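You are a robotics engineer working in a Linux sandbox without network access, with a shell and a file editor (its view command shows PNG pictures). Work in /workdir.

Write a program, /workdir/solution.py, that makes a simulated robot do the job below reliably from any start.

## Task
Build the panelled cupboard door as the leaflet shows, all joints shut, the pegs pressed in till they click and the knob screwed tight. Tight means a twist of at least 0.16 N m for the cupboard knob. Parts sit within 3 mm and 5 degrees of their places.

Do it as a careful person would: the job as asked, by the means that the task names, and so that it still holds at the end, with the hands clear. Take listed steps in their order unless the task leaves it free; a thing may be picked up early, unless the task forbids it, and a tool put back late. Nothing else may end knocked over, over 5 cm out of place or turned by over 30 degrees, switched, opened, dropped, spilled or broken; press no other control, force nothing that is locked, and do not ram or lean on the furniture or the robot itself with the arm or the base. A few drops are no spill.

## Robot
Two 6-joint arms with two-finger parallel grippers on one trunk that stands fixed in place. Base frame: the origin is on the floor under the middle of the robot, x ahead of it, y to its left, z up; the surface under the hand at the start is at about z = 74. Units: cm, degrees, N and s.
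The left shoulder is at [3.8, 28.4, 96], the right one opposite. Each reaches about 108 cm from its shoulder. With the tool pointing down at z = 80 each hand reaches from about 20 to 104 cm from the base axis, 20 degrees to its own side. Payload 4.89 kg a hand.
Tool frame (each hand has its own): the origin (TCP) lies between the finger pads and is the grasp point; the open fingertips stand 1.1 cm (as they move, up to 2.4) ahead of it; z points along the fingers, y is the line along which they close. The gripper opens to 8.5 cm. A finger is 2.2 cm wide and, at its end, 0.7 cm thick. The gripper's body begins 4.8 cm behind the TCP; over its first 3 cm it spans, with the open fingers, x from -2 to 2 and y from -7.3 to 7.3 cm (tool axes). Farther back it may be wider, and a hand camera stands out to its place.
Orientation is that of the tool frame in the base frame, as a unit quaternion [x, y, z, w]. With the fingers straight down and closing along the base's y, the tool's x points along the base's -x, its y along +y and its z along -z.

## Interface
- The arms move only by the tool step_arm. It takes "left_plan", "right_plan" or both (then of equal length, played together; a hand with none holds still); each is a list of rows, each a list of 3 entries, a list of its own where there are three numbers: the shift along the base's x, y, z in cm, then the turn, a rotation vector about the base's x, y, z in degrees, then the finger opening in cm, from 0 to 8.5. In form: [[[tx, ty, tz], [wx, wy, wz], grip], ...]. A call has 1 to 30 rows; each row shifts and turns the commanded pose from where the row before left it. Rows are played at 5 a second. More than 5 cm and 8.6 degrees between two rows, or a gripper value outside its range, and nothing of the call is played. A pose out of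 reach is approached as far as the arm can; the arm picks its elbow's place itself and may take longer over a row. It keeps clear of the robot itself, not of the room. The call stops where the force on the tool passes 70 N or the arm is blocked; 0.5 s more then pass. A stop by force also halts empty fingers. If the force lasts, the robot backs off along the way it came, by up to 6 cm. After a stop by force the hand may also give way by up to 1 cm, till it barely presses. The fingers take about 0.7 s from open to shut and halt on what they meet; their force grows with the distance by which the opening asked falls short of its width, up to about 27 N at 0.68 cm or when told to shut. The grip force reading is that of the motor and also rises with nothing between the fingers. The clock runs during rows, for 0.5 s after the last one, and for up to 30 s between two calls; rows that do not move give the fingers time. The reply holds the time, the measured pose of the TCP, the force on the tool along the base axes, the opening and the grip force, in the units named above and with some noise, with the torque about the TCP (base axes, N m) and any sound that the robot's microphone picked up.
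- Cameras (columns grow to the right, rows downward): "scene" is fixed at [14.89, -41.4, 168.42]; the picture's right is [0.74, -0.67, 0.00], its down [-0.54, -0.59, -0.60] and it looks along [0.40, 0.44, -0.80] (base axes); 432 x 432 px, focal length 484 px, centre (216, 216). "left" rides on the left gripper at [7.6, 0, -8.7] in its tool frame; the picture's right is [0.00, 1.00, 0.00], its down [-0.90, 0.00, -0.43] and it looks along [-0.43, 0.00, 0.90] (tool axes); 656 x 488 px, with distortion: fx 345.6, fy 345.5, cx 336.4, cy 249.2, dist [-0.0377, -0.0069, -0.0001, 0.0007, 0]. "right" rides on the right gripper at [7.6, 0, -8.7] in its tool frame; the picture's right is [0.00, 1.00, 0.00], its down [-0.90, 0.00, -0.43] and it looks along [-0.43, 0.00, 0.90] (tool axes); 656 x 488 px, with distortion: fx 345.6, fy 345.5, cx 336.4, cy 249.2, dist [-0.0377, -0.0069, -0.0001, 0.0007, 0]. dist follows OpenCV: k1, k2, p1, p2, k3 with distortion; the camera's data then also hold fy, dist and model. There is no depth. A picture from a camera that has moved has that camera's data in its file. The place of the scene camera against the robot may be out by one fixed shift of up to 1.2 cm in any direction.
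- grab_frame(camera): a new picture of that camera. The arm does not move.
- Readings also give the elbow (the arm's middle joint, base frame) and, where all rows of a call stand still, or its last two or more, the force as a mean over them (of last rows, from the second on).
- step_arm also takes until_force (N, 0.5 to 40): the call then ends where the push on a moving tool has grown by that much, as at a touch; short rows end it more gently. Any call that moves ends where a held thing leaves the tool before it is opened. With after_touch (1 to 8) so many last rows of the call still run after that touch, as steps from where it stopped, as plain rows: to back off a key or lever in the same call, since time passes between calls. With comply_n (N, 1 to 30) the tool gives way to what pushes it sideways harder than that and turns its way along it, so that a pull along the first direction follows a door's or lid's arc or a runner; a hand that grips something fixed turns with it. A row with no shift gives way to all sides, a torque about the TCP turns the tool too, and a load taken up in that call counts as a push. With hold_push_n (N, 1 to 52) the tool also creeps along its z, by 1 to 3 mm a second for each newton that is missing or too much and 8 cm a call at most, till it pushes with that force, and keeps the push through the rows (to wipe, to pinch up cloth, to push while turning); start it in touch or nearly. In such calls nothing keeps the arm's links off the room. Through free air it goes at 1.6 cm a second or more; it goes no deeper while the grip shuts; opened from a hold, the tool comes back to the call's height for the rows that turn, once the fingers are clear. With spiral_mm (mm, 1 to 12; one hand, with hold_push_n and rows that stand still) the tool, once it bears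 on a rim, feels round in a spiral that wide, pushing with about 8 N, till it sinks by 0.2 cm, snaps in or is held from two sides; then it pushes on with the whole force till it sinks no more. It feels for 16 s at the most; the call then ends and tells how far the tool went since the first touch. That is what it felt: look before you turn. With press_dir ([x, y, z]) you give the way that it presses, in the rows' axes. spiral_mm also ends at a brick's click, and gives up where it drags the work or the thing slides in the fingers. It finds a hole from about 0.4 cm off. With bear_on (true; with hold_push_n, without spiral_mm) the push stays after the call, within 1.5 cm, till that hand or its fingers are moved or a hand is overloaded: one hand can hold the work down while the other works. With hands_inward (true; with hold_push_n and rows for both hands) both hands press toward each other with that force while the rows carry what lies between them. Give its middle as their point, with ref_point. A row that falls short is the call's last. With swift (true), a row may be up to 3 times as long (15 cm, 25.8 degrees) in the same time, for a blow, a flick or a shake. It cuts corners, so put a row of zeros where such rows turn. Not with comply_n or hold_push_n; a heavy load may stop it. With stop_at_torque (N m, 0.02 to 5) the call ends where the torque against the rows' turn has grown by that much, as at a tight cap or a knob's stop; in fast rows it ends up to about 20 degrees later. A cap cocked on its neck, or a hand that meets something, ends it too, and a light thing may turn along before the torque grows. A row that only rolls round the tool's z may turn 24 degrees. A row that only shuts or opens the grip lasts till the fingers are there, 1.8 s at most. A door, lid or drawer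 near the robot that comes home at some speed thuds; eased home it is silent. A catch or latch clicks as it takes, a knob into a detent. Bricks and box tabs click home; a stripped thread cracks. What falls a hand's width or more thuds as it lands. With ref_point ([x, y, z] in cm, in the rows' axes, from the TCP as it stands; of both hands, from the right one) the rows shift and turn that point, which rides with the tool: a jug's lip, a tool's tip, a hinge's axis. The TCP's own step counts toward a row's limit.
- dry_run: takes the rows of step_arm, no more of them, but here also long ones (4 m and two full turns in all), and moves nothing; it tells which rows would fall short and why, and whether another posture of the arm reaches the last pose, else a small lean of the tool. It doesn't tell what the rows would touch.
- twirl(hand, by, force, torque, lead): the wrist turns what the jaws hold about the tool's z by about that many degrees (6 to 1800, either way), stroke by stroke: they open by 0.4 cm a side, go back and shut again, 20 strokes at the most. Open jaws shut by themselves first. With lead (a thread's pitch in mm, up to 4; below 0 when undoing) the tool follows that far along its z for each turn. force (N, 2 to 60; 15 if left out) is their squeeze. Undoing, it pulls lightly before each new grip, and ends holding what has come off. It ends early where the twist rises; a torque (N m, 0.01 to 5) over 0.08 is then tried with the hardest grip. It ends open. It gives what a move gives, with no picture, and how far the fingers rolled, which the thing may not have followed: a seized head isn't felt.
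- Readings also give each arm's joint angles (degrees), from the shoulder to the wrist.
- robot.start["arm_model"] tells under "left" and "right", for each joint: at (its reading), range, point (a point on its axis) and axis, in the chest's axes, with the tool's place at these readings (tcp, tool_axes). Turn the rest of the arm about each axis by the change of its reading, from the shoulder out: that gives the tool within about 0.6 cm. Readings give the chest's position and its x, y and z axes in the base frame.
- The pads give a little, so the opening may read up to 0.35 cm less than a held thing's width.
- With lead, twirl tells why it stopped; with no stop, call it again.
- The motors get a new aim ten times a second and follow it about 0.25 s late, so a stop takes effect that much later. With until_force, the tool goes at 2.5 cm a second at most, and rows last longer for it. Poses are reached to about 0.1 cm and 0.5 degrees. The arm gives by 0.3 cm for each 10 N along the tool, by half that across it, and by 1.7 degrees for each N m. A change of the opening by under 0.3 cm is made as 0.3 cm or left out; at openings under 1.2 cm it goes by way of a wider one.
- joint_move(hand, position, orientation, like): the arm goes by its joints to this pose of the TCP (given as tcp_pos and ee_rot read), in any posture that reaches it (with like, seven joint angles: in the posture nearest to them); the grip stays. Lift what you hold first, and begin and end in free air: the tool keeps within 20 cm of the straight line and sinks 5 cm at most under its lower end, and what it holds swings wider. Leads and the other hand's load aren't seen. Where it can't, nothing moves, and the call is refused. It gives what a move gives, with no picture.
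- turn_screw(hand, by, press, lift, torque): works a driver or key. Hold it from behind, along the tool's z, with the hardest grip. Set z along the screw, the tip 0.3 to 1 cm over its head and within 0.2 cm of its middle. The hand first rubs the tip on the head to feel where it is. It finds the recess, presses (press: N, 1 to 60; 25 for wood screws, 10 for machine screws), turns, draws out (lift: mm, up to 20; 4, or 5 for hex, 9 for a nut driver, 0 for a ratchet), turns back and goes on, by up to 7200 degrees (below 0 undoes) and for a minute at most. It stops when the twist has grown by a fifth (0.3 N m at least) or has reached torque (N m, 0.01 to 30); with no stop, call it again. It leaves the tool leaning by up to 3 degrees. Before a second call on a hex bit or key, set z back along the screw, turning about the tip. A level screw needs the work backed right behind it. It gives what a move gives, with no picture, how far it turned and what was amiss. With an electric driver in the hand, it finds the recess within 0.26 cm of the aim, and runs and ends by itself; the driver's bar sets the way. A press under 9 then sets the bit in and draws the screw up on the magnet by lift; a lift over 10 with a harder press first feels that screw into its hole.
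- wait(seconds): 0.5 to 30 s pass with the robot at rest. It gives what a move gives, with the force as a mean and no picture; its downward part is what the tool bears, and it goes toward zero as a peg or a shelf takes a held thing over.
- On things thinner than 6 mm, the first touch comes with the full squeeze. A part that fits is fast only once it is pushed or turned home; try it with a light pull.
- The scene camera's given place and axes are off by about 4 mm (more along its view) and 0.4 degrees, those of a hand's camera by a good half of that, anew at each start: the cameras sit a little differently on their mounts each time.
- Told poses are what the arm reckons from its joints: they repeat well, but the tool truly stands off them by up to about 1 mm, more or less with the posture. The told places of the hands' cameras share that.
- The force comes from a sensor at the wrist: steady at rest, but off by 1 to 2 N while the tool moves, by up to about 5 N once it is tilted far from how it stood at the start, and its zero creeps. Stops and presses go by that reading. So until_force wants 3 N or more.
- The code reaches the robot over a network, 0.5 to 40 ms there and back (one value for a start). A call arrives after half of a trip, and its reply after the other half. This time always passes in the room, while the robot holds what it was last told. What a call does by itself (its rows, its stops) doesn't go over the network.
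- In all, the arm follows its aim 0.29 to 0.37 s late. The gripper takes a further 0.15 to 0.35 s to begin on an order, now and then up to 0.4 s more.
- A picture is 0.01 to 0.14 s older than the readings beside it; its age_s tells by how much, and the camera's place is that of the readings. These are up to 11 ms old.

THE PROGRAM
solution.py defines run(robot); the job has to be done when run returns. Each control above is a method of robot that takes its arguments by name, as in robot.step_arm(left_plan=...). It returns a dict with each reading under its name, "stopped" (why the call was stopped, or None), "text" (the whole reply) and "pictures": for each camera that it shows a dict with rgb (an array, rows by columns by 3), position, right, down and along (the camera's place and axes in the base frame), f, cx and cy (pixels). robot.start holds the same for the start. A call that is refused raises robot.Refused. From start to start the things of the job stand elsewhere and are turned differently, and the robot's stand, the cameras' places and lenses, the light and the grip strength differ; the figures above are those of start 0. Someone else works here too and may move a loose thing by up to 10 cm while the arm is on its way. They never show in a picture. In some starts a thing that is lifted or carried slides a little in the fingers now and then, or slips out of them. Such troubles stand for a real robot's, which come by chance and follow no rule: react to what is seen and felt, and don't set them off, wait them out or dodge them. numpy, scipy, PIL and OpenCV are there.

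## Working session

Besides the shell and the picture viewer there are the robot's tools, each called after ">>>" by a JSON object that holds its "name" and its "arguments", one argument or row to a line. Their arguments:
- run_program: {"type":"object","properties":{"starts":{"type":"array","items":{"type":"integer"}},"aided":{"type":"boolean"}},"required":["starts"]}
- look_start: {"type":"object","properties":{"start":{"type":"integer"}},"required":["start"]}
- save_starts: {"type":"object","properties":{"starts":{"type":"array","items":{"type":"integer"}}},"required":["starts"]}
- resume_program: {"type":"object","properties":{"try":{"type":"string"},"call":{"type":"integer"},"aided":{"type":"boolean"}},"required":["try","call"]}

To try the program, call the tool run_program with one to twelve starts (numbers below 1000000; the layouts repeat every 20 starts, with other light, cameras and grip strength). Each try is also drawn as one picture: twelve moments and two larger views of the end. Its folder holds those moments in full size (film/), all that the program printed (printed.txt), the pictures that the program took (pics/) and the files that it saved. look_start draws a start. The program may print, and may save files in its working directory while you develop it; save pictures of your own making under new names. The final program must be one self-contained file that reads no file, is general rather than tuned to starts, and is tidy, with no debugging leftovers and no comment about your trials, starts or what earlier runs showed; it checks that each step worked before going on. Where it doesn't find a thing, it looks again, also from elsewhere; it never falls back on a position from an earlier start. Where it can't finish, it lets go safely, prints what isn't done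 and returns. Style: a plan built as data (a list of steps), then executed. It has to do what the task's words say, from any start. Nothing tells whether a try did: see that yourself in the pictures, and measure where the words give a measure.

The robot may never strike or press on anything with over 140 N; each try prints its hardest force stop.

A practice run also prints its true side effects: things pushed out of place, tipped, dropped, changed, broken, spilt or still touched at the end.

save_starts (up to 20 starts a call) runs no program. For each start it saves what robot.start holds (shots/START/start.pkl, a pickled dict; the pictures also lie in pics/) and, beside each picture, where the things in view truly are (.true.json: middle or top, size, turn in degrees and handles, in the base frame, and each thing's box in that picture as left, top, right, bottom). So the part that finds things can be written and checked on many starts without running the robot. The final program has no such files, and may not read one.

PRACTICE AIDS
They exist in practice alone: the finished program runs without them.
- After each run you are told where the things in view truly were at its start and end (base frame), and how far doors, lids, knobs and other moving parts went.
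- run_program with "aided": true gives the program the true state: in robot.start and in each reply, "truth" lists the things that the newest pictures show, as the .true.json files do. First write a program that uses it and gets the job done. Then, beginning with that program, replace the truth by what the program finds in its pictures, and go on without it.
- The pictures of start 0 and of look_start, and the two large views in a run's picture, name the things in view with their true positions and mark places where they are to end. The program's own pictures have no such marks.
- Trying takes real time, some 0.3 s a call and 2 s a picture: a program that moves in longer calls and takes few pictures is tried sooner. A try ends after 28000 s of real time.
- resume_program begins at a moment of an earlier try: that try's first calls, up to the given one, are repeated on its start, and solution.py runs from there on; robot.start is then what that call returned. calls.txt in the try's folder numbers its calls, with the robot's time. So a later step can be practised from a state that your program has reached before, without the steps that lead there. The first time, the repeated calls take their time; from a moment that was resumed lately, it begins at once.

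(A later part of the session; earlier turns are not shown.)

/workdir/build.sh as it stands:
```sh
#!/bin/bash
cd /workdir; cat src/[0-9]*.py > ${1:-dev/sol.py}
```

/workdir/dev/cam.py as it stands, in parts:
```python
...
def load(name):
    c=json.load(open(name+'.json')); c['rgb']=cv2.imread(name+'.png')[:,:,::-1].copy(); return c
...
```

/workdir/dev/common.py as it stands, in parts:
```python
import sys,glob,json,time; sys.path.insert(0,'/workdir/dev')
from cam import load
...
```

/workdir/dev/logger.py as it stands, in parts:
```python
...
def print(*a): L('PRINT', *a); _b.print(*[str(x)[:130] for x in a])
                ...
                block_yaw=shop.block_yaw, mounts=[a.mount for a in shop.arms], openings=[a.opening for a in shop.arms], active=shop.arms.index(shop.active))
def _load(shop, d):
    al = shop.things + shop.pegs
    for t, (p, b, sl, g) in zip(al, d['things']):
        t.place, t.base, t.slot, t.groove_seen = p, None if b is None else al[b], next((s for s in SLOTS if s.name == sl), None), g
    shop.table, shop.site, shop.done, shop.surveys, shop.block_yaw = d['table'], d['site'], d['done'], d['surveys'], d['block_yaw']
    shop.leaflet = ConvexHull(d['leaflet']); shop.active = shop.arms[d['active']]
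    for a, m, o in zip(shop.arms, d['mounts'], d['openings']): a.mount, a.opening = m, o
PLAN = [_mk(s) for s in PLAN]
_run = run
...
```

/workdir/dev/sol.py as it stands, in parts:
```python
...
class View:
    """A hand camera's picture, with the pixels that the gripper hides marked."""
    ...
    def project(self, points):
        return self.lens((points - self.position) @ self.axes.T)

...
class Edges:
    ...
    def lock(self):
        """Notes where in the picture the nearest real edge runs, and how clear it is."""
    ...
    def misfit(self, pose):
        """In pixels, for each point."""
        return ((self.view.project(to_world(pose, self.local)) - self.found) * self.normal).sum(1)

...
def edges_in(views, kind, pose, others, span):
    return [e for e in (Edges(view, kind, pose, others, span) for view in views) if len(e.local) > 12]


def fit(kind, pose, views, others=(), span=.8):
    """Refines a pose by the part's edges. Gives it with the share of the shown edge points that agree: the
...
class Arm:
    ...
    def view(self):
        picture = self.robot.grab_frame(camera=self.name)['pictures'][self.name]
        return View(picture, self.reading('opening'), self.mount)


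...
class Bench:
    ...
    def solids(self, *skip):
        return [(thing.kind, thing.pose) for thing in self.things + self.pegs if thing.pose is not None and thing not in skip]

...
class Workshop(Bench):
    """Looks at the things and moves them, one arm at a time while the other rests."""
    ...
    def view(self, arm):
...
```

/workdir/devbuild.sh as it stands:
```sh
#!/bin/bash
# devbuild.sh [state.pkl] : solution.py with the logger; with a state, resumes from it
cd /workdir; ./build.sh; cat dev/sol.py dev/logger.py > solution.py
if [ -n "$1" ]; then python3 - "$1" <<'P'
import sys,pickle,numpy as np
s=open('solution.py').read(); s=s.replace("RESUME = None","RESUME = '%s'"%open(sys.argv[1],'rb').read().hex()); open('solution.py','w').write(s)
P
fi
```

>>> {"name": "run_program", "arguments": {
  "starts": [0,3,12],
  "aided": true
}}

```text
start 0: the program ran to its end; ended at 8 s after 4 calls; force stops 0; side effects: none; picture: runs/016_start0/film.png
truly, at the start (base frame, cm): hinge stile middle [66.2, 3.6, 75.3], turned -44.0 degrees; knob stile middle [77.8, -35.7, 75.9], turned 172.0 degrees; end rail middle [53.2, 44.4, 75.3], turned -160.0 degrees; dark middle rail middle [68.7, 46.4, 75.3], turned 14.0 degrees; end rail middle [60.1, 26.5, 75.3], turned 104.0 degrees; raised panel middle [82.0, 42.6, 75.3], turned -178.0 degrees; raised panel middle [57.3, -20.9, 75.3], turned -111.0 degrees; joint peg middle [71.5, -14.1, 76.9], turned -99.0 degrees; joint peg middle [70.9, -17.6, 76.9], turned -99.0 degrees; joint peg middle [70.3, -21.2, 76.9], turned -99.0 degrees; joint peg middle [75.1, -14.7, 76.9], turned -99.0 degrees; joint peg middle [74.5, -18.2, 76.9], turned -99.0 degrees; joint peg middle [73.9, -21.8, 76.9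], turned -99.0 degrees; cupboard knob middle [91.9, -24.3, 75.6], turned -133.0 degrees; joint peg block middle [72.7, -17.9, 75.0], turned -99.0 degrees; door leaflet middle [93.7, 2.4, 87.3], turned -93.0 degrees
truly, at the end (base frame, cm): hinge stile middle [66.2, 3.6, 75.3], turned -44.0 degrees; knob stile middle [77.8, -35.7, 75.9], turned 172.0 degrees; end rail middle [53.2, 44.4, 75.3], turned -160.0 degrees; dark middle rail middle [68.7, 46.4, 75.3], turned 14.0 degrees; end rail middle [60.1, 26.5, 75.3], turned 104.0 degrees; raised panel middle [82.0, 42.6, 75.3], turned -178.0 degrees; raised panel middle [57.3, -20.9, 75.3], turned -111.0 degrees; joint peg middle [71.5, -14.1, 76.9], turned -99.0 degrees; joint peg middle [70.9, -17.6, 76.9], turned -99.0 degrees; joint peg middle [70.3, -21.2, 76.9], turned -99.0 degrees; joint peg middle [75.1, -14.7, 76.9], turned -99.0 degrees; joint peg middle [74.5, -18.2, 76.9], turned -99.0 degrees; joint peg middle [73.9, -21.8, 76.9], turned -99.0 degrees; cupboard knob middle [91.9, -24.3, 75.6], turned -133.0 degrees; joint peg block middle [72.7, -17.9, 75.0], turned -99.0 degrees
 812, in view
    view = arm.view()
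  File "solution.py", line 601, in view
    picture = self.robot.grab_frame(camera=self.name)['pictures'][self.name]
              ~~~~~~~~~~~~~~~~~~~~~^^^^^^^^^^^^^^^^^^
  File "solution.py", line 1301, in f
    o = getattr(s.r, k)(**a); s.n += 1; _S['t'] = o['clock']; _S['n'] = s.n
                                                  ~^^^^^^^^^
KeyError: 'clock'

start 3: the program ran to its end; ended at 8 s after 4 calls; force stops 0; side effects: none; picture: runs/016_start3/film.png
truly, at the start (base frame, cm): hinge stile middle [77.5, 1.3, 75.3], turned -91.0 degrees; knob stile middle [72.1, -40.8, 75.9], turned 178.0 degrees; end rail middle [57.6, 21.6, 75.3], turned -117.0 degrees; dark middle rail middle [64.7, 36.8, 75.3], turned -100.0 degrees; end rail middle [63.5, 3.8, 75.3], turned 139.0 degrees; raised panel middle [74.4, 23.8, 75.3], turned 90.0 degrees; raised panel middle [64.3, -16.4, 75.3], turned -175.0 degrees; joint peg middle [76.2, -25.2, 76.9], turned -88.0 degrees; joint peg middle [76.3, -28.8, 76.9], turned -88.0 degrees; joint peg middle [76.5, -32.4, 76.9], turned -88.0 degrees; joint peg middle [79.8, -25.0, 76.9], turned -88.0 degrees; joint peg middle [79.9, -28.6, 76.9], turned -88.0 degrees; joint peg middle [80.1, -32.2, 76.9], turned -88.0 degrees; cupboard knob middle [50.8, -26.6, 75.6], turned -130.0 degrees; joint peg block middle [78.1, -28.7, 75.0], turned -88.0 degrees
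truly, at the end (base frame, cm): hinge stile middle [77.5, 1.3, 75.3], turned -91.0 degrees; knob stile middle [72.1, -40.8, 75.9], turned 178.0 degrees; end rail middle [57.6, 21.6, 75.3], turned -117.0 degrees; dark middle rail middle [64.7, 36.8, 75.3], turned -100.0 degrees; end rail middle [63.5, 3.8, 75.3], turned 139.0 degrees; raised panel middle [74.4, 23.8, 75.3], turned 90.0 degrees; raised panel middle [64.3, -16.4, 75.3], turned -175.0 degrees; joint peg middle [76.2, -25.2, 76.9], turned -88.0 degrees; joint peg middle [76.3, -28.8, 76.9], turned -88.0 degrees; joint peg middle [79.8, -25.0, 76.9], turned -88.0 degrees; joint peg middle [79.9, -28.6, 76.9], turned -88.0 degrees; joint peg middle [80.1, -32.2, 76.9], turned -88.0 degrees; cupboard knob middle [50.8, -26.6, 75.6], turned -130.0 degrees
 812, in view
    view = arm.view()
  File "solution.py", line 601, in view
    picture = self.robot.grab_frame(camera=self.name)['pictures'][self.name]
              ~~~~~~~~~~~~~~~~~~~~~^^^^^^^^^^^^^^^^^^
  File "solution.py", line 1301, in f
    o = getattr(s.r, k)(**a); s.n += 1; _S['t'] = o['clock']; _S['n'] = s.n
                                                  ~^^^^^^^^^
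KeyError: 'clock'

start 12: the program ran to its end; ended at 8 s after 4 calls; force stops 0; side effects: none; picture: runs/016_start12/film.png
truly, at the start (base frame, cm): hinge stile middle [88.6, 2.9, 75.3], turned -93.0 degrees; knob stile middle [79.7, -37.5, 75.9], turned -173.0 degrees; end rail middle [63.2, 1.4, 75.3], turned 4.0 degrees; dark middle rail middle [66.8, 29.5, 75.3], turned -69.0 degrees; end rail middle [92.1, 39.1, 75.3], turned -115.0 degrees; raised panel middle [72.9, 11.6, 75.3], turned -176.0 degrees; raised panel middle [66.5, -23.8, 75.3], turned -173.0 degrees; joint peg middle [82.0, -17.3, 76.9], turned -105.0 degrees; joint peg middle [81.1, -20.7, 76.9], turned -105.0 degrees; joint peg middle [80.2, -24.2, 76.9], turned -105.0 degrees; joint peg middle [85.5, -18.2, 76.9], turned -105.0 degrees; joint peg middle [84.6, -21.7, 76.9], turned -105.0 degrees; joint peg middle [83.7, -25.1, 76.9], turned -105.0 degrees; cupboard knob middle [76.0, -4.4, 75.6], turned 108.0 degrees; joint peg block middle [82.8, -21.2, 75.0], turned -105.0 degrees
truly, at the end (base frame, cm): hinge stile middle [88.6, 2.9, 75.3], turned -93.0 degrees; knob stile middle [79.7, -37.5, 75.9], turned -173.0 degrees; end rail middle [63.2, 1.4, 75.3], turned 4.0 degrees; dark middle rail middle [66.8, 29.5, 75.3], turned -69.0 degrees; end rail middle [92.1, 39.1, 75.3], turned -115.0 degrees; raised panel middle [72.9, 11.6, 75.3], turned -176.0 degrees; raised panel middle [66.5, -23.8, 75.3], turned -173.0 degrees; joint peg middle [82.0, -17.3, 76.9], turned -105.0 degrees; joint peg middle [81.1, -20.7, 76.9], turned -105.0 degrees; joint peg middle [80.2, -24.2, 76.9], turned -105.0 degrees; joint peg middle [85.5, -18.2, 76.9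], turned -105.0 degrees; joint peg middle [84.6, -21.7, 76.9], turned -105.0 degrees; joint peg middle [83.7, -25.1, 76.9], turned -105.0 degrees; cupboard knob middle [76.0, -4.4, 75.6], turned 108.0 degrees
 812, in view
    view = arm.view()
  File "solution.py", line 601, in view
    picture = self.robot.grab_frame(camera=self.name)['pictures'][self.name]
              ~~~~~~~~~~~~~~~~~~~~~^^^^^^^^^^^^^^^^^^
  File "solution.py", line 1301, in f
    o = getattr(s.r, k)(**a); s.n += 1; _S['t'] = o['clock']; _S['n'] = s.n
                                                  ~^^^^^^^^^
KeyError: 'clock'
```

```bash
cd /workdir && sed -i "s/_S\['t'\] = o\['clock'\]/_S['t'] = o.get('clock', _S.get('t', 0))/" dev/logger.py && ./devbuild.sh
```

```text
(no output)
```

>>> {"name": "run_program", "arguments": {
  "starts": [0,12],
  "aided": true
}}

```text
start 0: the program ran to its end; ended at 325 s after 210 calls; force stops 0; side effects: none; picture: runs/017_start0/film.png
truly, at the start (base frame, cm): hinge stile middle [66.2, 3.6, 75.3], turned -44.0 degrees; knob stile middle [77.8, -35.7, 75.9], turned 172.0 degrees; end rail middle [53.2, 44.4, 75.3], turned -160.0 degrees; dark middle rail middle [68.7, 46.4, 75.3], turned 14.0 degrees; end rail middle [60.1, 26.5, 75.3], turned 104.0 degrees; raised panel middle [82.0, 42.6, 75.3], turned -178.0 degrees; raised panel middle [57.3, -20.9, 75.3], turned -111.0 degrees; joint peg middle [71.5, -14.1, 76.9], turned -99.0 degrees; joint peg middle [70.9, -17.6, 76.9], turned -99.0 degrees; joint peg middle [70.3, -21.2, 76.9], turned -99.0 degrees; joint peg middle [75.1, -14.7, 76.9], turned -99.0 degrees; joint peg middle [74.5, -18.2, 76.9], turned -99.0 degrees; joint peg middle [73.9, -21.8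, 76.9], turned -99.0 degrees; cupboard knob middle [91.9, -24.3, 75.6], turned -133.0 degrees; joint peg block middle [72.7, -17.9, 75.0], turned -99.0 degrees; door leaflet middle [93.7, 2.4, 87.3], turned -93.0 degrees
truly, at the end (base frame, cm): hinge stile middle [79.5, 7.0, 75.3], turned -90.0 degrees; knob stile middle [77.8, -35.7, 75.9], turned 172.0 degrees; end rail middle [53.2, 44.4, 75.3], turned -160.0 degrees; dark middle rail middle [68.7, 46.4, 75.3], turned 14.0 degrees; end rail middle [60.1, 26.5, 75.3], turned 104.0 degrees; raised panel middle [82.0, 42.6, 75.3], turned -178.0 degrees; raised panel middle [57.3, -20.9, 75.3], turned -111.0 degrees; joint peg middle [71.5, -14.1, 76.9], turned -99.0 degrees; joint peg middle [70.9, -17.6, 76.9], turned -99.0 degrees; joint peg middle [70.3, -21.2, 76.9], turned -99.0 degrees; joint peg middle [75.1, -14.7, 76.9], turned -99.0 degrees; joint peg middle [74.5, -18.2, 76.9], turned -99.0 degrees; joint peg middle [73.9, -21.8, 76.9], turned -99.0 degrees; cupboard knob middle [91.9, -24.3, 75.6], turned -133.0 degrees
hinge stile: stopped in row 4 (left hand): the held thing left the tool; the commanded pose is now the measured one
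left rail: the end rail is not seen where it lay
left rail: the end rail is not seen where it lay
left rail: the end rail is not seen where it lay
left rail: the end rail is not seen where it lay
left rail: the end rail is not seen where it lay
Not done: left rail, right rail, middle rail, left panel, right panel, knob stile, left peg of the hinge stile set, left peg of th

start 12: the program ran to its end; ended at 309 s after 155 calls; force stops 0; side effects: none; picture: runs/017_start12/film.png
truly, at the start (base frame, cm): hinge stile middle [88.6, 2.9, 75.3], turned -93.0 degrees; knob stile middle [79.7, -37.5, 75.9], turned -173.0 degrees; end rail middle [63.2, 1.4, 75.3], turned 4.0 degrees; dark middle rail middle [66.8, 29.5, 75.3], turned -69.0 degrees; end rail middle [92.1, 39.1, 75.3], turned -115.0 degrees; raised panel middle [72.9, 11.6, 75.3], turned -176.0 degrees; raised panel middle [66.5, -23.8, 75.3], turned -173.0 degrees; joint peg middle [82.0, -17.3, 76.9], turned -105.0 degrees; joint peg middle [81.1, -20.7, 76.9], turned -105.0 degrees; joint peg middle [80.2, -24.2, 76.9], turned -105.0 degrees; joint peg middle [85.5, -18.2, 76.9], turned -105.0 degrees; joint peg middle [84.6, -21.7, 76.9], turned -105.0 degrees; joint peg middle [83.7, -25.1, 76.9], turned -105.0 degrees; cupboard knob middle [76.0, -4.4, 75.6], turned 108.0 degrees; joint peg block middle [82.8, -21.2, 75.0], turned -105.0 degrees
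truly, at the end (base frame, cm): hinge stile middle [88.6, 2.9, 75.3], turned -93.0 degrees; knob stile middle [79.7, -37.5, 75.9], turned -173.0 degrees; end rail middle [63.2, 1.4, 75.3], turned 4.0 degrees; dark middle rail middle [66.8, 29.5, 75.3], turned -69.0 degrees; end rail middle [76.9, 25.4, 75.3], turned -75.0 degrees; raised panel middle [72.9, 11.6, 75.3], turned -176.0 degrees; raised panel middle [66.5, -23.8, 75.3], turned -173.0 degrees; joint peg middle [82.0, -17.3, 76.9], turned -105.0 degrees; joint peg middle [81.1, -20.7, 76.9], turned -105.0 degrees; joint peg middle [85.5, -18.2, 76.9], turned -105.0 degrees; joint peg middle [84.6, -21.7, 76.9], turned -105.0 degrees; cupboard knob middle [76.0, -4.4, 75.6], turned 108.0 degrees
hinge stile: there is no way to move the hinge stile aside
hinge stile: there is no way to move the hinge stile aside
hinge stile: there is no way to move the hinge stile aside
hinge stile: there is no way to move the hinge stile aside
hinge stile: there is no way to move the hinge stile aside
Not done: hinge stile, left rail, right rail, middle rail, left panel, right panel, knob stile, left peg of the hinge stile set, l
```

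```bash
cd /workdir; cat > dev/lg.sh <<'E'
#!/bin/bash
# lg.sh run start : log without the plain travel lines
grep -v -E '^ *[0-9.]+ +#[0-9]+ (pic|survey|true_camera|look_around)' /workdir/runs/$1_start$2/log.txt | cut -c1-${3:-190}
E
chmod +x dev/lg.sh; dev/lg.sh 017 0 | head -120
```

```text
   0.0 STEP first look
  25.9 found hinge stile [65.92, 3.52, 136.5] err [-0.28, -0.08] 0.5 tilt 0
  25.9 found knob stile [77.44, -35.64, -8.72] err [-0.36, 0.06] -0.7 tilt 0
  25.9 found panel [57.16, -20.8, 158.89] err [-0.14, 0.1] -0.1 tilt 0
  25.9 found panel [81.5, 42.43, 91.8] err [-0.5, -0.17] -0.2 tilt 0
  25.9 found peg block [72.48, -17.89, 80.64] 
  25.9 found dark rail [68.4, 46.11, -76.02] err [-0.3, -0.29] -0.0 tilt 0
  25.9 found end rail [52.8, 44.15, 110.21] err [-0.4, -0.25] -179.8 tilt 0
  25.9 found end rail [59.83, 26.31, -166.07] err [-0.27, -0.19] -0.1 tilt 0
  25.9 STEP left camera
  57.2 mount [0.19, 0.37, -0.29, 0.05, -0.04, 0.55]
  57.2 STEP right camera
  86.6 mount [-0.14, 0.2, -0.37, -0.13, 0.32, -0.31]
  86.6 STEP site of the door
 107.8 measure hinge stile [65.92, 3.52, 136.5] -> [66.01, 3.66, 136.41] q0.74 err [-0.19, 0.06] 0.4 tilt 0
 107.8 measure knob stile [77.44, -35.64, -8.72] -> [77.73, -35.55, -8.21] q0.90 err [-0.07, 0.15] -0.2 tilt 0
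 107.8 measure panel [57.16, -20.8, 158.89] -> [57.3, -20.74, 159.0] q0.78 err [0.0, 0.16] 0.0 tilt 0
 107.8 measure panel [81.5, 42.43, 91.8] -> [81.84, 42.57, 91.06] q0.88 err [-0.16, -0.03] -0.9 tilt 0
 107.8 measure peg block [72.48, -17.89, 80.64] -> [72.63, -17.85, 81.23] q0.64 
 107.8 measure dark rail [68.4, 46.11, -76.02] -> [68.64, 46.4, -76.4] q0.79 err [-0.06, 0.0] -0.4 tilt 0
 107.8 measure end rail [52.8, 44.15, 110.21] -> [53.19, 44.51, 109.81] q0.87 err [-0.01, 0.11] 179.8 tilt 0
 107.8 measure end rail [59.83, 26.31, -166.07] -> [59.96, 26.56, -166.11] q0.86 err [-0.14, 0.06] -0.1 tilt 0
 107.8 measure knob [91.4, -24.2, 0.0] -> [91.8, -24.0, 0.0] q0.48 err [-0.1, 0.3] -0.0 tilt 0
 107.8 STEP hinge stile
 114.3   #70 grasp l p[66.02, 3.76, 83.22] y-43.4 l-0.1 F[-0.8, 0.1, 0.0] g8.52   
 114.3 measure hinge stile [66.01, 3.66, 136.41] -> [66.13, 3.66, 135.97] q0.90 err [-0.07, 0.06] -0.0 tilt 0
 115.5   #72 grasp l p[66.15, 3.69, 81.66] y-43.9 l-0.1 F[-0.3, 0.3, 0.2] g5.24   
 118.2   #73 grasp l p[66.18, 3.68, 76.65] y-43.9 l-0.1 F[-0.2, -0.1, 0.5] g5.24 {'until_force': 6}  
 119.4   #74 grasp l p[66.18, 3.68, 76.65] y-44.1 l-0.1 F[-0.3, 0.5, 0.4] g4.4   
 119.4 grasped hinge stile left 0 180 0 0.5 0.8
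 120.9   #75 lift l p[66.11, 3.65, 83.22] y-44.0 l-0.0 F[-0.9, -0.3, -0.4] g3.36  stopped in row 4 (left hand): the held thing left the tool; the commanded pose is now the measured one 
 120.9 PRINT hinge stile: stopped in row 4 (left hand): the held thing left the tool; the commanded pose is now the measured one
 122.4   #76 let_go l p[66.1, 3.65, 83.22] y-44.0 l-0.0 F[-0.5, -0.4, -0.3] g5.16   
 123.7   #77 let_go l p[66.07, 3.65, 89.74] y-44.0 l-0.0 F[-0.5, -0.2, -0.3] g5.16   
 124.8   #78 secure l p[66.06, 3.64, 89.74] y-43.9 l-0.1 F[-0.5, 0.2, 0.1] g5.16   
 144.8 measure knob stile [77.73, -35.55, -8.21] -> [77.72, -35.5, -8.14] q0.74 err [-0.08, 0.2] -0.1 tilt 0
 144.8 measure panel [57.3, -20.74, 159.0] -> [57.32, -20.73, 158.88] q0.74 err [0.02, 0.17] -0.1 tilt 0
 144.8 measure panel [81.84, 42.57, 91.06] -> [81.92, 42.58, 91.09] q0.84 err [-0.08, -0.02] -0.9 tilt 0
 144.8 measure peg block [72.63, -17.85, 81.23] -> [72.6, -17.78, 81.15] q0.82 
 144.8 measure dark rail [68.64, 46.4, -76.4] -> [68.66, 46.43, -76.29] q0.72 err [-0.04, 0.03] -0.3 tilt 0
 144.8 measure end rail [53.19, 44.51, 109.81] -> [53.1, 44.45, 109.77] q0.85 err [-0.1, 0.05] 179.8 tilt 0
 144.8 measure end rail [59.96, 26.56, -166.11] -> [60.0, 26.62, -166.24] q0.80 err [-0.1, 0.12] -0.2 tilt 0
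 144.8 measure knob [91.8, -24.0, 0.0] -> [91.85, -23.95, 0.0] q0.42 err [-0.05, 0.35] -0.0 tilt 0
 144.8 found hinge stile [65.97, 3.48, 135.67] err [-0.13, 0.08] -0.3 tilt 0
 144.8 STEP hinge stile
 149.3   #96 grasp r p[49.97, -51.93, 103.98] y0.1 l-0.2 F[0.6, 0.3, 0.6] g8.52   
 153.0   #97 grasp l p[66.01, 3.45, 83.13] y-44.2 l-0.1 F[-0.8, -0.1, 0.1] g8.52   
 153.0 measure hinge stile [65.97, 3.48, 135.67] -> [66.06, 3.52, 135.41] q0.90 err [-0.04, 0.12] -0.6 tilt 0
 154.2   #99 grasp l p[66.05, 3.6, 81.73] y-44.7 l-0.2 F[-0.8, 0.1, 0.6] g5.24   
 155.3   #100 grasp l p[66.03, 3.56, 81.63] y-44.7 l0.3 F[-0.8, -0.1, 0.6] g5.24   
 158.0   #101 grasp l p[66.07, 3.52, 76.71] y-44.7 l-0.2 F[-0.6, 0.1, 0.0] g5.24 {'until_force': 6}  
 159.9   #102 grasp l p[66.08, 3.52, 76.72] y-44.7 l-0.2 F[-1.0, -0.5, 0.6] g4.4   
 159.9 grasped hinge stile left 0 180 0 0.5 0.8
 161.3   #103 lift l p[66.01, 3.51, 83.21] y-44.7 l0.4 F[-0.9, -0.3, -2.0] g4.4   
 163.7   #104 lower l p[76.87, 7.04, 83.18] y-89.8 l-0.3 F[-1.2, -0.3, -2.1] g4.4   
 166.5   #105 lower l p[76.9, 7.17, 77.78] y-90.3 l-0.3 F[-0.8, 0.0, -1.3] g4.4 {'until_force': 5}  
 168.7   #106 lower l p[76.88, 7.17, 76.73] y-90.3 l0.2 F[-0.5, 0.2, -0.8] g4.4 {'until_force': 4} stopped in row 8 (left hand): FORCE 
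 170.6   #107 let_go l p[76.89, 7.17, 76.75] y-90.3 l0.2 F[-0.4, -0.1, 0.7] g5.16   
 171.9   #108 let_go l p[76.89, 7.14, 83.24] y-90.3 l0.2 F[-0.5, -0.2, -0.4] g5.2   
 171.9 measure hinge stile [76.86, 7.1, 89.86] -> [76.81, 7.11, 89.75] q0.90 err [-0.09, 0.11] -0.2 tilt 0
 174.2   #110 grasp l p[76.81, 7.08, 84.64] y-90.3 l0.2 F[-0.8, -0.1, -0.1] g8.52   
 174.2 measure hinge stile [76.81, 7.11, 89.75] -> [76.8, 7.13, 89.74] q0.92 err [-0.1, 0.13] -0.3 tilt 0
 176.0   #112 grasp l p[76.73, 7.15, 83.21] y-90.3 l0.2 F[-0.6, 0.0, 0.7] g6.04   
 178.8   #113 grasp l p[76.86, 7.17, 78.17] y-90.3 l0.2 F[-0.8, -0.2, 0.7] g6.04 {'until_force': 6}  
 180.8   #114 grasp l p[76.85, 7.17, 78.17] y-89.8 l0.1 F[-1.2, 0.0, 1.7] g4.4   
 180.8 grasped hinge stile left 0 180 0 2 1.6
 181.6   #115 slide l p[76.85, 7.16, 78.18] y-90.3 l-0.0 F[-0.5, 0.2, 1.0] g4.4 {'until_force': 12}  
 182.5   #116 slide l p[76.81, 7.04, 78.16] y-90.3 l-0.2 F[-0.5, 0.6, 0.7] g4.4 {'until_force': 12}  
 184.9   #117 slide l p[78.36, 7.04, 78.2] y-89.8 l0.0 F[-0.9, 0.0, 0.7] g4.4 {'until_force': 15}  
 187.9   #118 slide l p[79.52, 7.05, 78.16] y-90.0 l-0.0 F[-2.4, -0.1, 0.8] g4.4 {'until_force': 12} stopped in row 12 (left hand): FORCE 
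 190.3   #119 let_go l p[79.55, 7.05, 78.2] y-90.0 l-0.0 F[-0.1, -0.3, 0.3] g5.96   
 191.6   #120 let_go l p[79.56, 7.08, 84.69] y-90.0 l0.3 F[-0.5, 0.3, -0.1] g5.96   
 194.9   #121 inspect l p[71.97, 7.08, 95.02] y-0.1 l-0.1 F[-0.4, -0.1, 0.4] g8.52   
 194.9 measure hinge stile [79.36, 7.09, 89.86] -> [79.37, 7.0, 89.72] q0.61 err [-0.13, 0.0] -0.3 tilt 0
 194.9 STEP left rail
 198.7   #123 find_groove l p[60.78, 23.15, 83.01] y103.6 l-0.3 F[-0.4, -0.1, 0.5] g8.52   
 198.7 measure end rail [60.0, 26.62, -166.24] -> None q0.00 
 198.7 PRINT left rail: the end rail is not seen where it lay
 199.9   #125 secure l p[60.76, 23.15, 85.93] y103.6 l-0.4 F[-0.8, -0.2, 0.3] g8.52   
 221.7 measure hinge stile [79.37, 7.0, 89.72] -> [79.31, 7.03, 90.0] q0.79 err [-0.19, 0.03] 0.0 tilt 0
 221.7 measure knob stile [77.72, -35.5, -8.14] -> [77.73, -35.56, -8.19] q0.83 err [-0.07, 0.14] -0.2 tilt 0
 221.7 measure panel [57.32, -20.73, 158.88] -> [57.3, -20.73, 158.79] q0.81 err [0.0, 0.17] -0.2 tilt 0
 221.7 measure panel [81.92, 42.58, 91.09] -> [81.92, 42.58, 90.85] q0.83 err [-0.08, -0.02] -1.1 tilt 0
 221.7 measure peg block [72.6, -17.78, 81.15] -> [72.57, -17.82, 80.81] q0.74 
 221.7 measure dark rail [68.66, 46.43, -76.29] -> [68.66, 46.42, -76.4] q0.79 err [-0.04, 0.02] -0.4 tilt 0
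 221.7 measure end rail [53.1, 44.45, 109.77] -> [53.09, 44.45, 109.73] q0.83 err [-0.11, 0.05] 179.7 tilt 0
 221.7 measure end rail [60.0, 26.62, -166.24] -> [59.99, 26.6, -165.97] q0.78 err [-0.11, 0.1] 0.0 tilt 0
 221.7 measure knob [91.85, -23.95, 0.0] -> [91.8, -23.95, 0.0] q0.44 err [-0.1, 0.35] -0.0 tilt 0
 221.7 STEP left rail
 225.4   #143 find_groove r p[50.0, -51.98, 104.02] y0.1 l-0.3 F[0.6, 0.2, 0.4] g8.52   
 229.2   #144 find_groove l p[60.88, 23.26, 83.0] y103.8 l0.1 F[-0.6, 0.3, 0.7] g8.52   
 229.2 measure end rail [59.99, 26.6, -165.97] -> None q0.00 
 229.2 PRINT left rail: the end rail is not seen where it lay
 230.3   #146 secure l p[60.87, 23.3, 86.05] y103.8 l0.1 F[-0.2, -0.2, 0.4] g8.52   
 252.0 measure hinge stile [79.31, 7.03, 90.0] -> [79.26, 7.02, 90.26] q0.74 err [-0.24, 0.02] 0.3 tilt 0
 252.0 measure knob stile [77.73, -35.56, -8.19] -> [77.72, -35.56, -8.22] q0.90 err [-0.08, 0.14] -0.2 tilt 0
 252.0 measure panel [57.3, -20.73, 158.79] -> [57.29, -20.74, 158.97] q0.81 err [-0.01, 0.16] -0.0 tilt 0
 252.0 measure panel [81.92, 42.58, 90.85] -> [81.86, 42.56, 91.06] q0.85 err [-0.14, -0.04] -0.9 tilt 0
 252.0 measure peg block [72.57, -17.82, 80.81] -> [72.59, -17.85, 80.94] q0.68 err [-0.11, 0.05] -0.1 tilt 0
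 252.0 measure dark rail [68.66, 46.42, -76.4] -> [68.66, 46.41, -76.39] q0.79 err [-0.04, 0.01] -0.4 tilt 0
 252.0 measure end rail [53.09, 44.45, 109.73] -> [53.21, 44.51, 109.86] q0.80 err [0.01, 0.11] 179.9 tilt 0
 252.0 measure end rail [59.99, 26.6, -165.97] -> [59.96, 26.57, -166.14] q0.81 err [-0.14, 0.07] -0.1 tilt 0
 252.0 measure knob [91.8, -23.95, 0.0] -> [91.75, -23.9, 0.0] q0.40 err [-0.15, 0.4] -0.0 tilt 0
 252.0 STEP left rail
 255.7   #164 find_groove r p[49.96, -52.03, 103.97] y0.1 l-0.3 F[1.0, 0.9, 0.5] g8.52   
 259.4   #165 find_groove l p[60.79, 23.12, 82.96] y103.6 l-0.1 F[-1.2, 0.4, 0.1] g8.52   
 259.4 measure end rail [59.96, 26.57, -166.14] -> None q0.00 
 259.4 PRINT left rail: the end rail is not seen where it lay
 260.6   #167 secure l p[60.77, 23.17, 86.06] y103.6 l-0.1 F[-0.6, -0.3, -0.5] g8.52   
 282.6 measure hinge stile [79.26, 7.02, 90.26] -> [79.33, 7.06, 90.09] q0.73 err [-0.17, 0.06] 0.1 tilt 0
 282.6 measure knob stile [77.72, -35.56, -8.22] -> [77.73, -35.5, -8.13] q0.73 err [-0.07, 0.2] -0.1 tilt 0
 282.6 measure panel [57.29, -20.74, 158.97] -> [57.32, -20.75, 158.98] q0.74 err [0.02, 0.15] -0.0 tilt 0
 282.6 measure panel [81.86, 42.56, 91.06] -> [81.94, 42.59, 91.02] q0.87 err [-0.06, -0.01] -1.0 tilt 0
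 282.6 measure peg block [72.59, -17.85, 80.94] -> [72.6, -17.8, 80.98] q0.85 
 282.6 measure dark rail [68.66, 46.41, -76.39] -> [68.69, 46.41, -76.27] q0.74 err [-0.01, 0.01] -0.3 tilt 0
 282.6 measure end rail [53.21, 44.51, 109.86] -> [53.12, 44.45, 109.71] q0.84 err [-0.08, 0.05] 179.7 tilt 0
 282.6 measure end rail [59.96, 26.57, -166.14] -> [60.03, 26.61, -166.19] q0.80 err [-0.07, 0.11] -0.2 tilt 0
 282.6 measure knob [91.75, -23.9, 0.0] -> [91.8, -23.95, 0.0] q0.43 err [-0.1, 0.35] -0.0 tilt 0
 282.6 STEP left rail
 286.2   #185 find_groove r p[49.99, -52.02, 104.01] y0.0 l-0.3 F[0.9, 0.0, 0.8] g8.52   
```

```bash
cd /workdir && dev/lg.sh 017 12 | grep -v '#' | head -48
```

```text
   0.0 STEP first look
  25.7 found hinge stile [88.44, 2.87, 87.78] err [-0.16, -0.03] 0.8 tilt 0
  25.7 found knob stile [79.69, -37.59, 6.36] err [-0.01, -0.09] -0.6 tilt 0
  25.7 found panel [66.57, -23.85, 96.73] err [0.07, -0.05] -0.3 tilt 0
  25.7 found panel [72.91, 11.49, 94.63] err [0.01, -0.11] 0.6 tilt 0
  25.7 found peg block [82.86, -21.36, 75.35] 
  25.7 found dark rail [66.72, 29.26, 21.66] err [-0.08, -0.24] 0.7 tilt 0
  25.7 found end rail [91.75, 38.98, -24.81] err [-0.35, -0.12] 0.2 tilt 0
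  25.7 found end rail [63.32, 1.33, -86.11] err [0.12, -0.07] 179.9 tilt 0
  25.7 STEP left camera
  57.1 mount [0.21, 0.12, -0.37, -0.12, 0.08, 0.22]
  57.1 STEP right camera
  85.3 mount [0.04, 0.04, -0.12, 0.08, 0.16, -0.33]
  85.3 STEP site of the door
 107.4 measure hinge stile [88.44, 2.87, 87.78] -> [88.54, 3.05, 87.06] q0.89 err [-0.06, 0.15] 0.1 tilt 0
 107.4 measure knob stile [79.69, -37.59, 6.36] -> [79.69, -37.45, 6.74] q0.90 err [-0.01, 0.05] -0.3 tilt 0
 107.4 measure panel [66.57, -23.85, 96.73] -> [66.51, -23.7, 96.99] q0.94 err [0.01, 0.1] -0.0 tilt 0
 107.4 measure panel [72.91, 11.49, 94.63] -> [72.88, 11.68, 94.16] q0.96 err [-0.02, 0.08] 0.2 tilt 0
 107.4 measure peg block [82.86, -21.36, 75.35] -> [82.88, -21.14, 75.47] q0.86 
 107.4 measure dark rail [66.72, 29.26, 21.66] -> [66.74, 29.56, 21.45] q0.78 err [-0.06, 0.06] 0.4 tilt 0
 107.4 measure end rail [91.75, 38.98, -24.81] -> [92.0, 39.22, -25.2] q0.84 err [-0.1, 0.12] -0.2 tilt 0
 107.4 measure end rail [63.32, 1.33, -86.11] -> [63.19, 1.47, -86.21] q0.87 err [-0.01, 0.07] 179.8 tilt 0
 107.4 measure knob [75.97, -4.45, 0.0] -> [75.87, -4.35, 0.0] q0.59 err [-0.13, 0.05] 0.0 tilt 0
 107.4 STEP hinge stile
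 113.6 measure end rail [92.0, 39.22, -25.2] -> [91.98, 39.11, -25.21] q0.81 err [-0.12, 0.01] -0.2 tilt 0
 120.2 grasped end rail left 0 0 0 0.5 1.6
 131.5 measure end rail [76.83, 25.33, 15.0] -> [76.74, 25.37, 14.81] q0.81 err [-0.16, -0.03] -0.2 tilt 0
 131.5 PRINT hinge stile: there is no way to move the hinge stile aside
 170.0 measure hinge stile [88.54, 3.05, 87.06] -> [88.54, 3.02, 87.16] q0.87 err [-0.06, 0.12] 0.2 tilt 0
 170.0 measure knob stile [79.69, -37.45, 6.74] -> [79.72, -37.5, 6.75] q0.82 err [0.02, 0.0] -0.3 tilt 0
 170.0 measure panel [66.51, -23.7, 96.99] -> [66.54, -23.74, 97.08] q0.93 err [0.04, 0.06] 0.1 tilt 0
 170.0 measure panel [72.88, 11.68, 94.16] -> [72.86, 11.67, 94.3] q0.95 err [-0.04, 0.07] 0.3 tilt 0
 170.0 measure peg block [82.88, -21.14, 75.47] -> [82.9, -21.18, 75.51] q0.88 
 170.0 measure dark rail [66.74, 29.56, 21.45] -> [66.75, 29.51, 21.43] q0.70 err [-0.05, 0.01] 0.4 tilt 0
 170.0 measure end rail [76.74, 25.37, 14.81] -> [76.83, 25.47, 14.93] q0.78 err [-0.07, 0.07] -0.1 tilt 0
 170.0 measure end rail [63.19, 1.47, -86.21] -> [63.2, 1.44, -86.09] q0.86 err [-0.0, 0.04] 179.9 tilt 0
 170.0 measure knob [75.87, -4.35, 0.0] -> [75.92, -4.4, 0.0] q0.59 err [-0.08, 0.0] 0.0 tilt 0
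 170.0 STEP hinge stile
 170.0 PRINT hinge stile: there is no way to move the hinge stile aside
 209.6 measure hinge stile [88.54, 3.02, 87.16] -> [88.51, 2.98, 87.32] q0.87 err [-0.09, 0.08] 0.3 tilt 0
 209.6 measure knob stile [79.72, -37.5, 6.75] -> [79.69, -37.39, 6.74] q0.87 err [-0.01, 0.11] -0.3 tilt 0
 209.6 measure panel [66.54, -23.74, 97.08] -> [66.53, -23.73, 97.05] q0.93 err [0.03, 0.07] 0.0 tilt 0
 209.6 measure panel [72.86, 11.67, 94.3] -> [72.87, 11.69, 94.36] q0.95 err [-0.03, 0.09] 0.4 tilt 0
 209.6 measure peg block [82.9, -21.18, 75.51] -> [82.88, -21.15, 75.52] q0.88 
 209.6 measure dark rail [66.75, 29.51, 21.43] -> [66.75, 29.55, 21.43] q0.71 err [-0.05, 0.05] 0.4 tilt 0
 209.6 measure end rail [76.83, 25.47, 14.93] -> [76.84, 25.49, 14.85] q0.82 err [-0.06, 0.09] -0.1 tilt 0
 209.6 measure end rail [63.2, 1.44, -86.09] -> [63.2, 1.46, -86.21] q0.88 err [-0.0, 0.06] 179.8 tilt 0
 209.6 measure knob [75.92, -4.4, 0.0] -> [75.92, -4.35, 0.0] q0.57 err [-0.08, 0.05] 0.0 tilt 0
```

```bash
cd /workdir && cat > dev/replay.py <<'E'
import sys,os,json,pickle,glob,re; sys.path.insert(0,'/workdir/dev')
from cam import load
from sol import *
import sol
np.set_printoptions(suppress=True,linewidth=200,precision=2)
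src=open('/workdir/dev/logger.py').read(); exec(src[src.index('def _load'):src.index('PLAN = [_mk')])
class FR: start={}
def state(run,n):
    d=f'/workdir/runs/{run}/'; k=max(int(re.findall(r'state_(\d+)',f)[0]) for f in glob.glob(d+'state_*') if int(re.findall(r'state_(\d+)',f)[0])<=n)
    shop=Workshop(FR); _load(shop,pickle.load(open(d+f'state_{k}.pkl','rb'))); return shop
def pic(run,n,shop=None,opening=8.5):
    f=glob.glob(f'/workdir/runs/{run}/pics/{n:03d}_*.png')[0]; h=f[:-4].split('_')[-1]
    shop=shop or state(run,n); arm=shop.arms[h=='right']
    class A: view=staticmethod(lambda:View(load(f[:-4]),opening,arm.mount))
    return shop.view(A)
def draw(v,kind,pose,others=(),scale=2):
    im=cv2.resize(v.rgb[:,:,::-1].astype(np.uint8),None,fx=scale,fy=scale,interpolation=cv2.INTER_CUBIC)
    m=cv2.resize(v.open_pixels,None,fx=scale,fy=scale); im[m==0]=im[m==0]//2+np.uint8([60,0,0])
    for e in edges_in([v],kind,pose,others,0):
        e.lock(); ok=(abs(e.misfit(pose))<1.5)&(e.weight>.2)
        for p,o in zip(v.project(e.points),ok): cv2.circle(im,tuple(int(x) for x in (p+.5)*scale),1,(0,255,0) if o else (0,0,255),-1)
    return im
E
ls runs/017_start0/pics | tail -50 | head -8; cd dev; python3 - <<'E'
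from replay import *
s=state('017_start12',70); print(s.site,s.table,s.leaflet.points[[0,1]])
s=state('017_start0',123); v=pic('017_start0',124); t=s.things[8]
print(fit(t.kind,t.pose,[v],s.solids(t)))
cv2.imwrite('../view/a.png',draw(v,t.kind,t.pose,s.solids(t)))
E
```

```text
179_left.json
179_left.png
181_left.json
181_left.png
184_right.json
184_right.png
187_right.json
187_right.png
[108.48  49.16  -2.06] [[ 60.33 110.83]
 [-16.67  51.83]] [[111.33  26.83  74.  ]
 [111.33  70.83  74.  ]]Traceback (most recent call last):
  File "<stdin>", line 3, in <module>
  File "/workdir/dev/replay.py", line 12, in pic
    f=glob.glob(f'/workdir/runs/{run}/pics/{n:03d}_*.png')[0]; h=f[:-4].split('_')[-1]
      ~~~~~~~~~~~~~~~~~~~~~~~~~~~~~~~~~~~~~~~~~~~~~~~~~~~~^^^
IndexError: list index out of range
```

View /workdir/view/a.png

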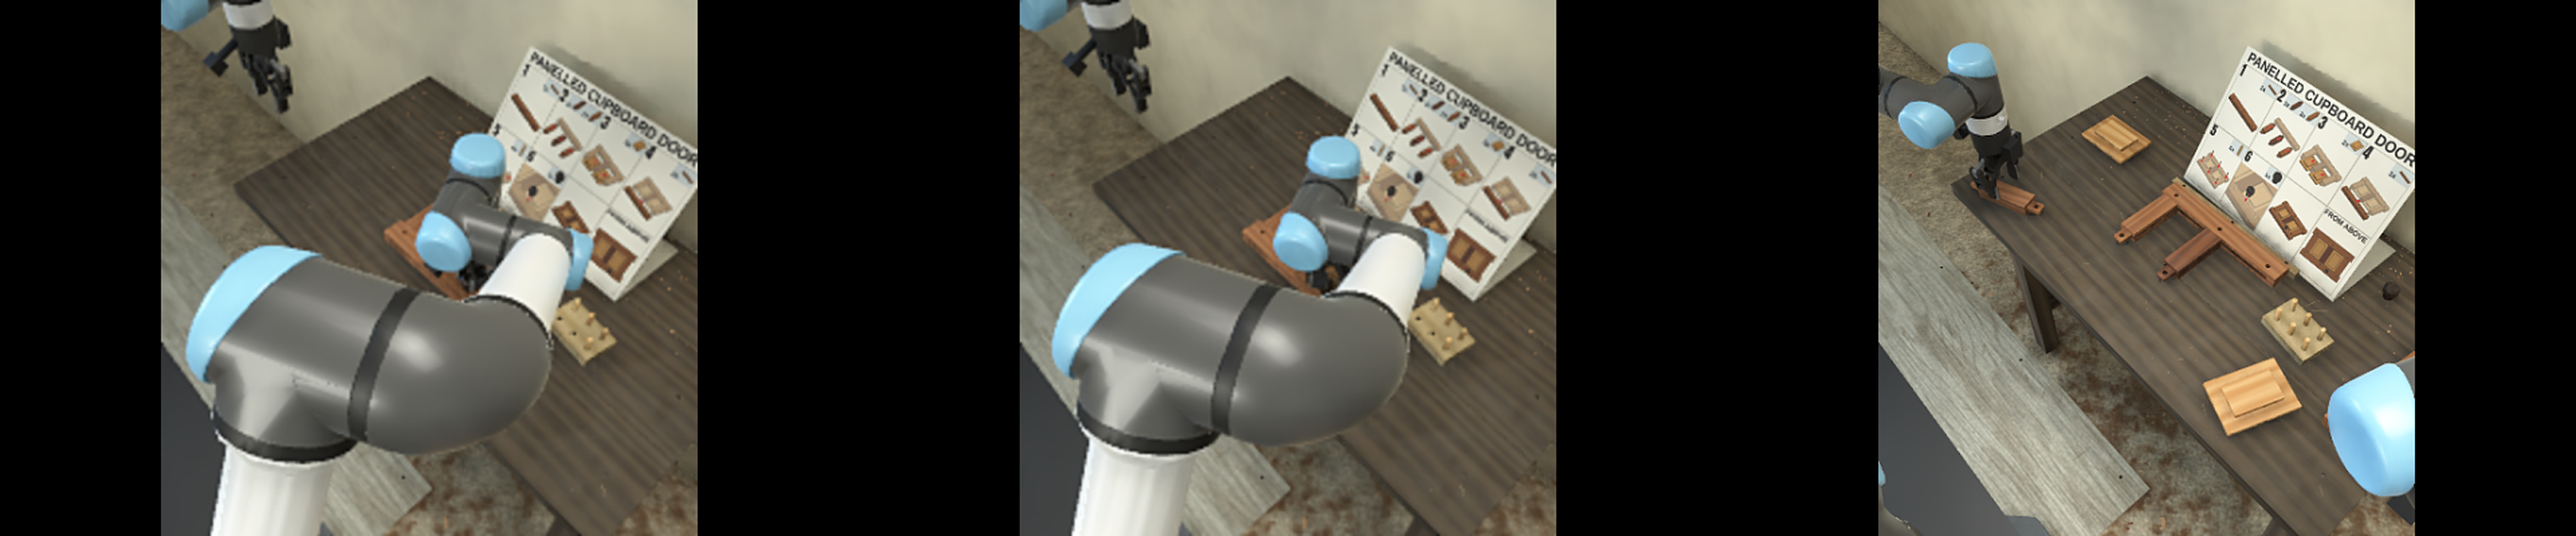

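```bash
cd /workdir && ls runs/017_start0/pics | grep png | tr '\n' ' '; grep pic runs/017_start0/log.txt | awk '{print $2}' | tr '\n' ' '; head -8 runs/017_start0/calls.txt
```

```text
000_left.png 000_right.png 000_scene.png 005_right.png 007_right.png 009_right.png 012_right.png 015_left.png 018_left.png 020_left.png 022_left.png 025_left.png 027_left.png 030_left.png 032_left.png 035_left.png 037_left.png 040_left.png 042_left.png 046_right.png 049_right.png 051_right.png 053_right.png 056_right.png 058_right.png 061_right.png 063_right.png 066_right.png 068_right.png 070_right.png 073_right.png 076_left.png 079_left.png 081_left.png 083_left.png 086_left.png 096_left.png 099_left.png 101_left.png 103_left.png 107_right.png 109_right.png 111_right.png 113_right.png 117_left.png 130_left.png 132_left.png 145_left.png 148_left.png 151_left.png 153_left.png 155_left.png 158_left.png 161_right.png 163_right.png 165_right.png 168_right.png 171_left.png 175_left.png 177_left.png 179_left.png 181_left.png 184_right.png 187_right.png 189_right.png 191_right.png 194_left.png 198_left.png 200_left.png 202_left.png 204_left.png 208_right.png 210_right.png 212_right.png 214_right.png 217_left.png 221_left.png 223_left.png 225_left.png 227_left.png 230_right.png 233_right.png 235_right.png 237_right.png 240_left.png #4 #6 #8 #10 #13 #15 #17 #19 #21 #23 #25 #27 #29 #31 #33 #35 #38 #40 #42 #44 #46 #48 #50 #52 #54 #56 #58 #60 #63 #65 #67 #69 #71 #80 #82 #84 #86 #89 #91 #93 #95 #98 #109 #111 #122 #124 #127 #129 #131 #133 #136 #138 #140 #142 #145 #148 #150 #152 #154 #157 #159 #161 #163 #166 #169 #171 #173 #175 #178 #180 #182 #184 #187 #190 #192 #194 #196 #199 #201 #203 #205 #208 1 2.9 s step_arm
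2 5.0 s step_arm
3 8.2 s step_arm
4 8.3 s grab_frame
5 10.2 s step_arm
6 10.2 s grab_frame
7 12.8 s step_arm
8 12.9 s grab_frame
```

```bash
cd /workdir && python3 - <<'E'
p='dev/replay.py'; s=open(p).read()
s=s.replace("""f=glob.glob(f'/workdir/runs/{run}/pics/{n:03d}_*.png')[0]; h""","""ns=[int(x) for x in re.findall(r'#(\\d+) pic',open(f'/workdir/runs/{run}/log.txt').read())]
    fs=sorted((f for f in glob.glob(f'/workdir/runs/{run}/pics/*.png') if '/000_' not in f),key=lambda f:int(os.path.basename(f).split('_')[0])); assert len(fs)>=len(ns)-1,(len(fs),len(ns))
    f=fs[ns.index(n)]; h""")
open(p,'w').write(s)
E
cd dev; python3 - <<'E'
from replay import *
s=state('017_start0',123); v=pic('017_start0',124); t=s.things[8]
print(fit(t.kind,t.pose,[v],s.solids(t)))
cv2.imwrite('../view/a.png',draw(v,t.kind,t.pose,s.solids(t)))
E
```

```text
(array([  60.71,   26.76, -166.41]), np.float64(0.07142857142857142))
```

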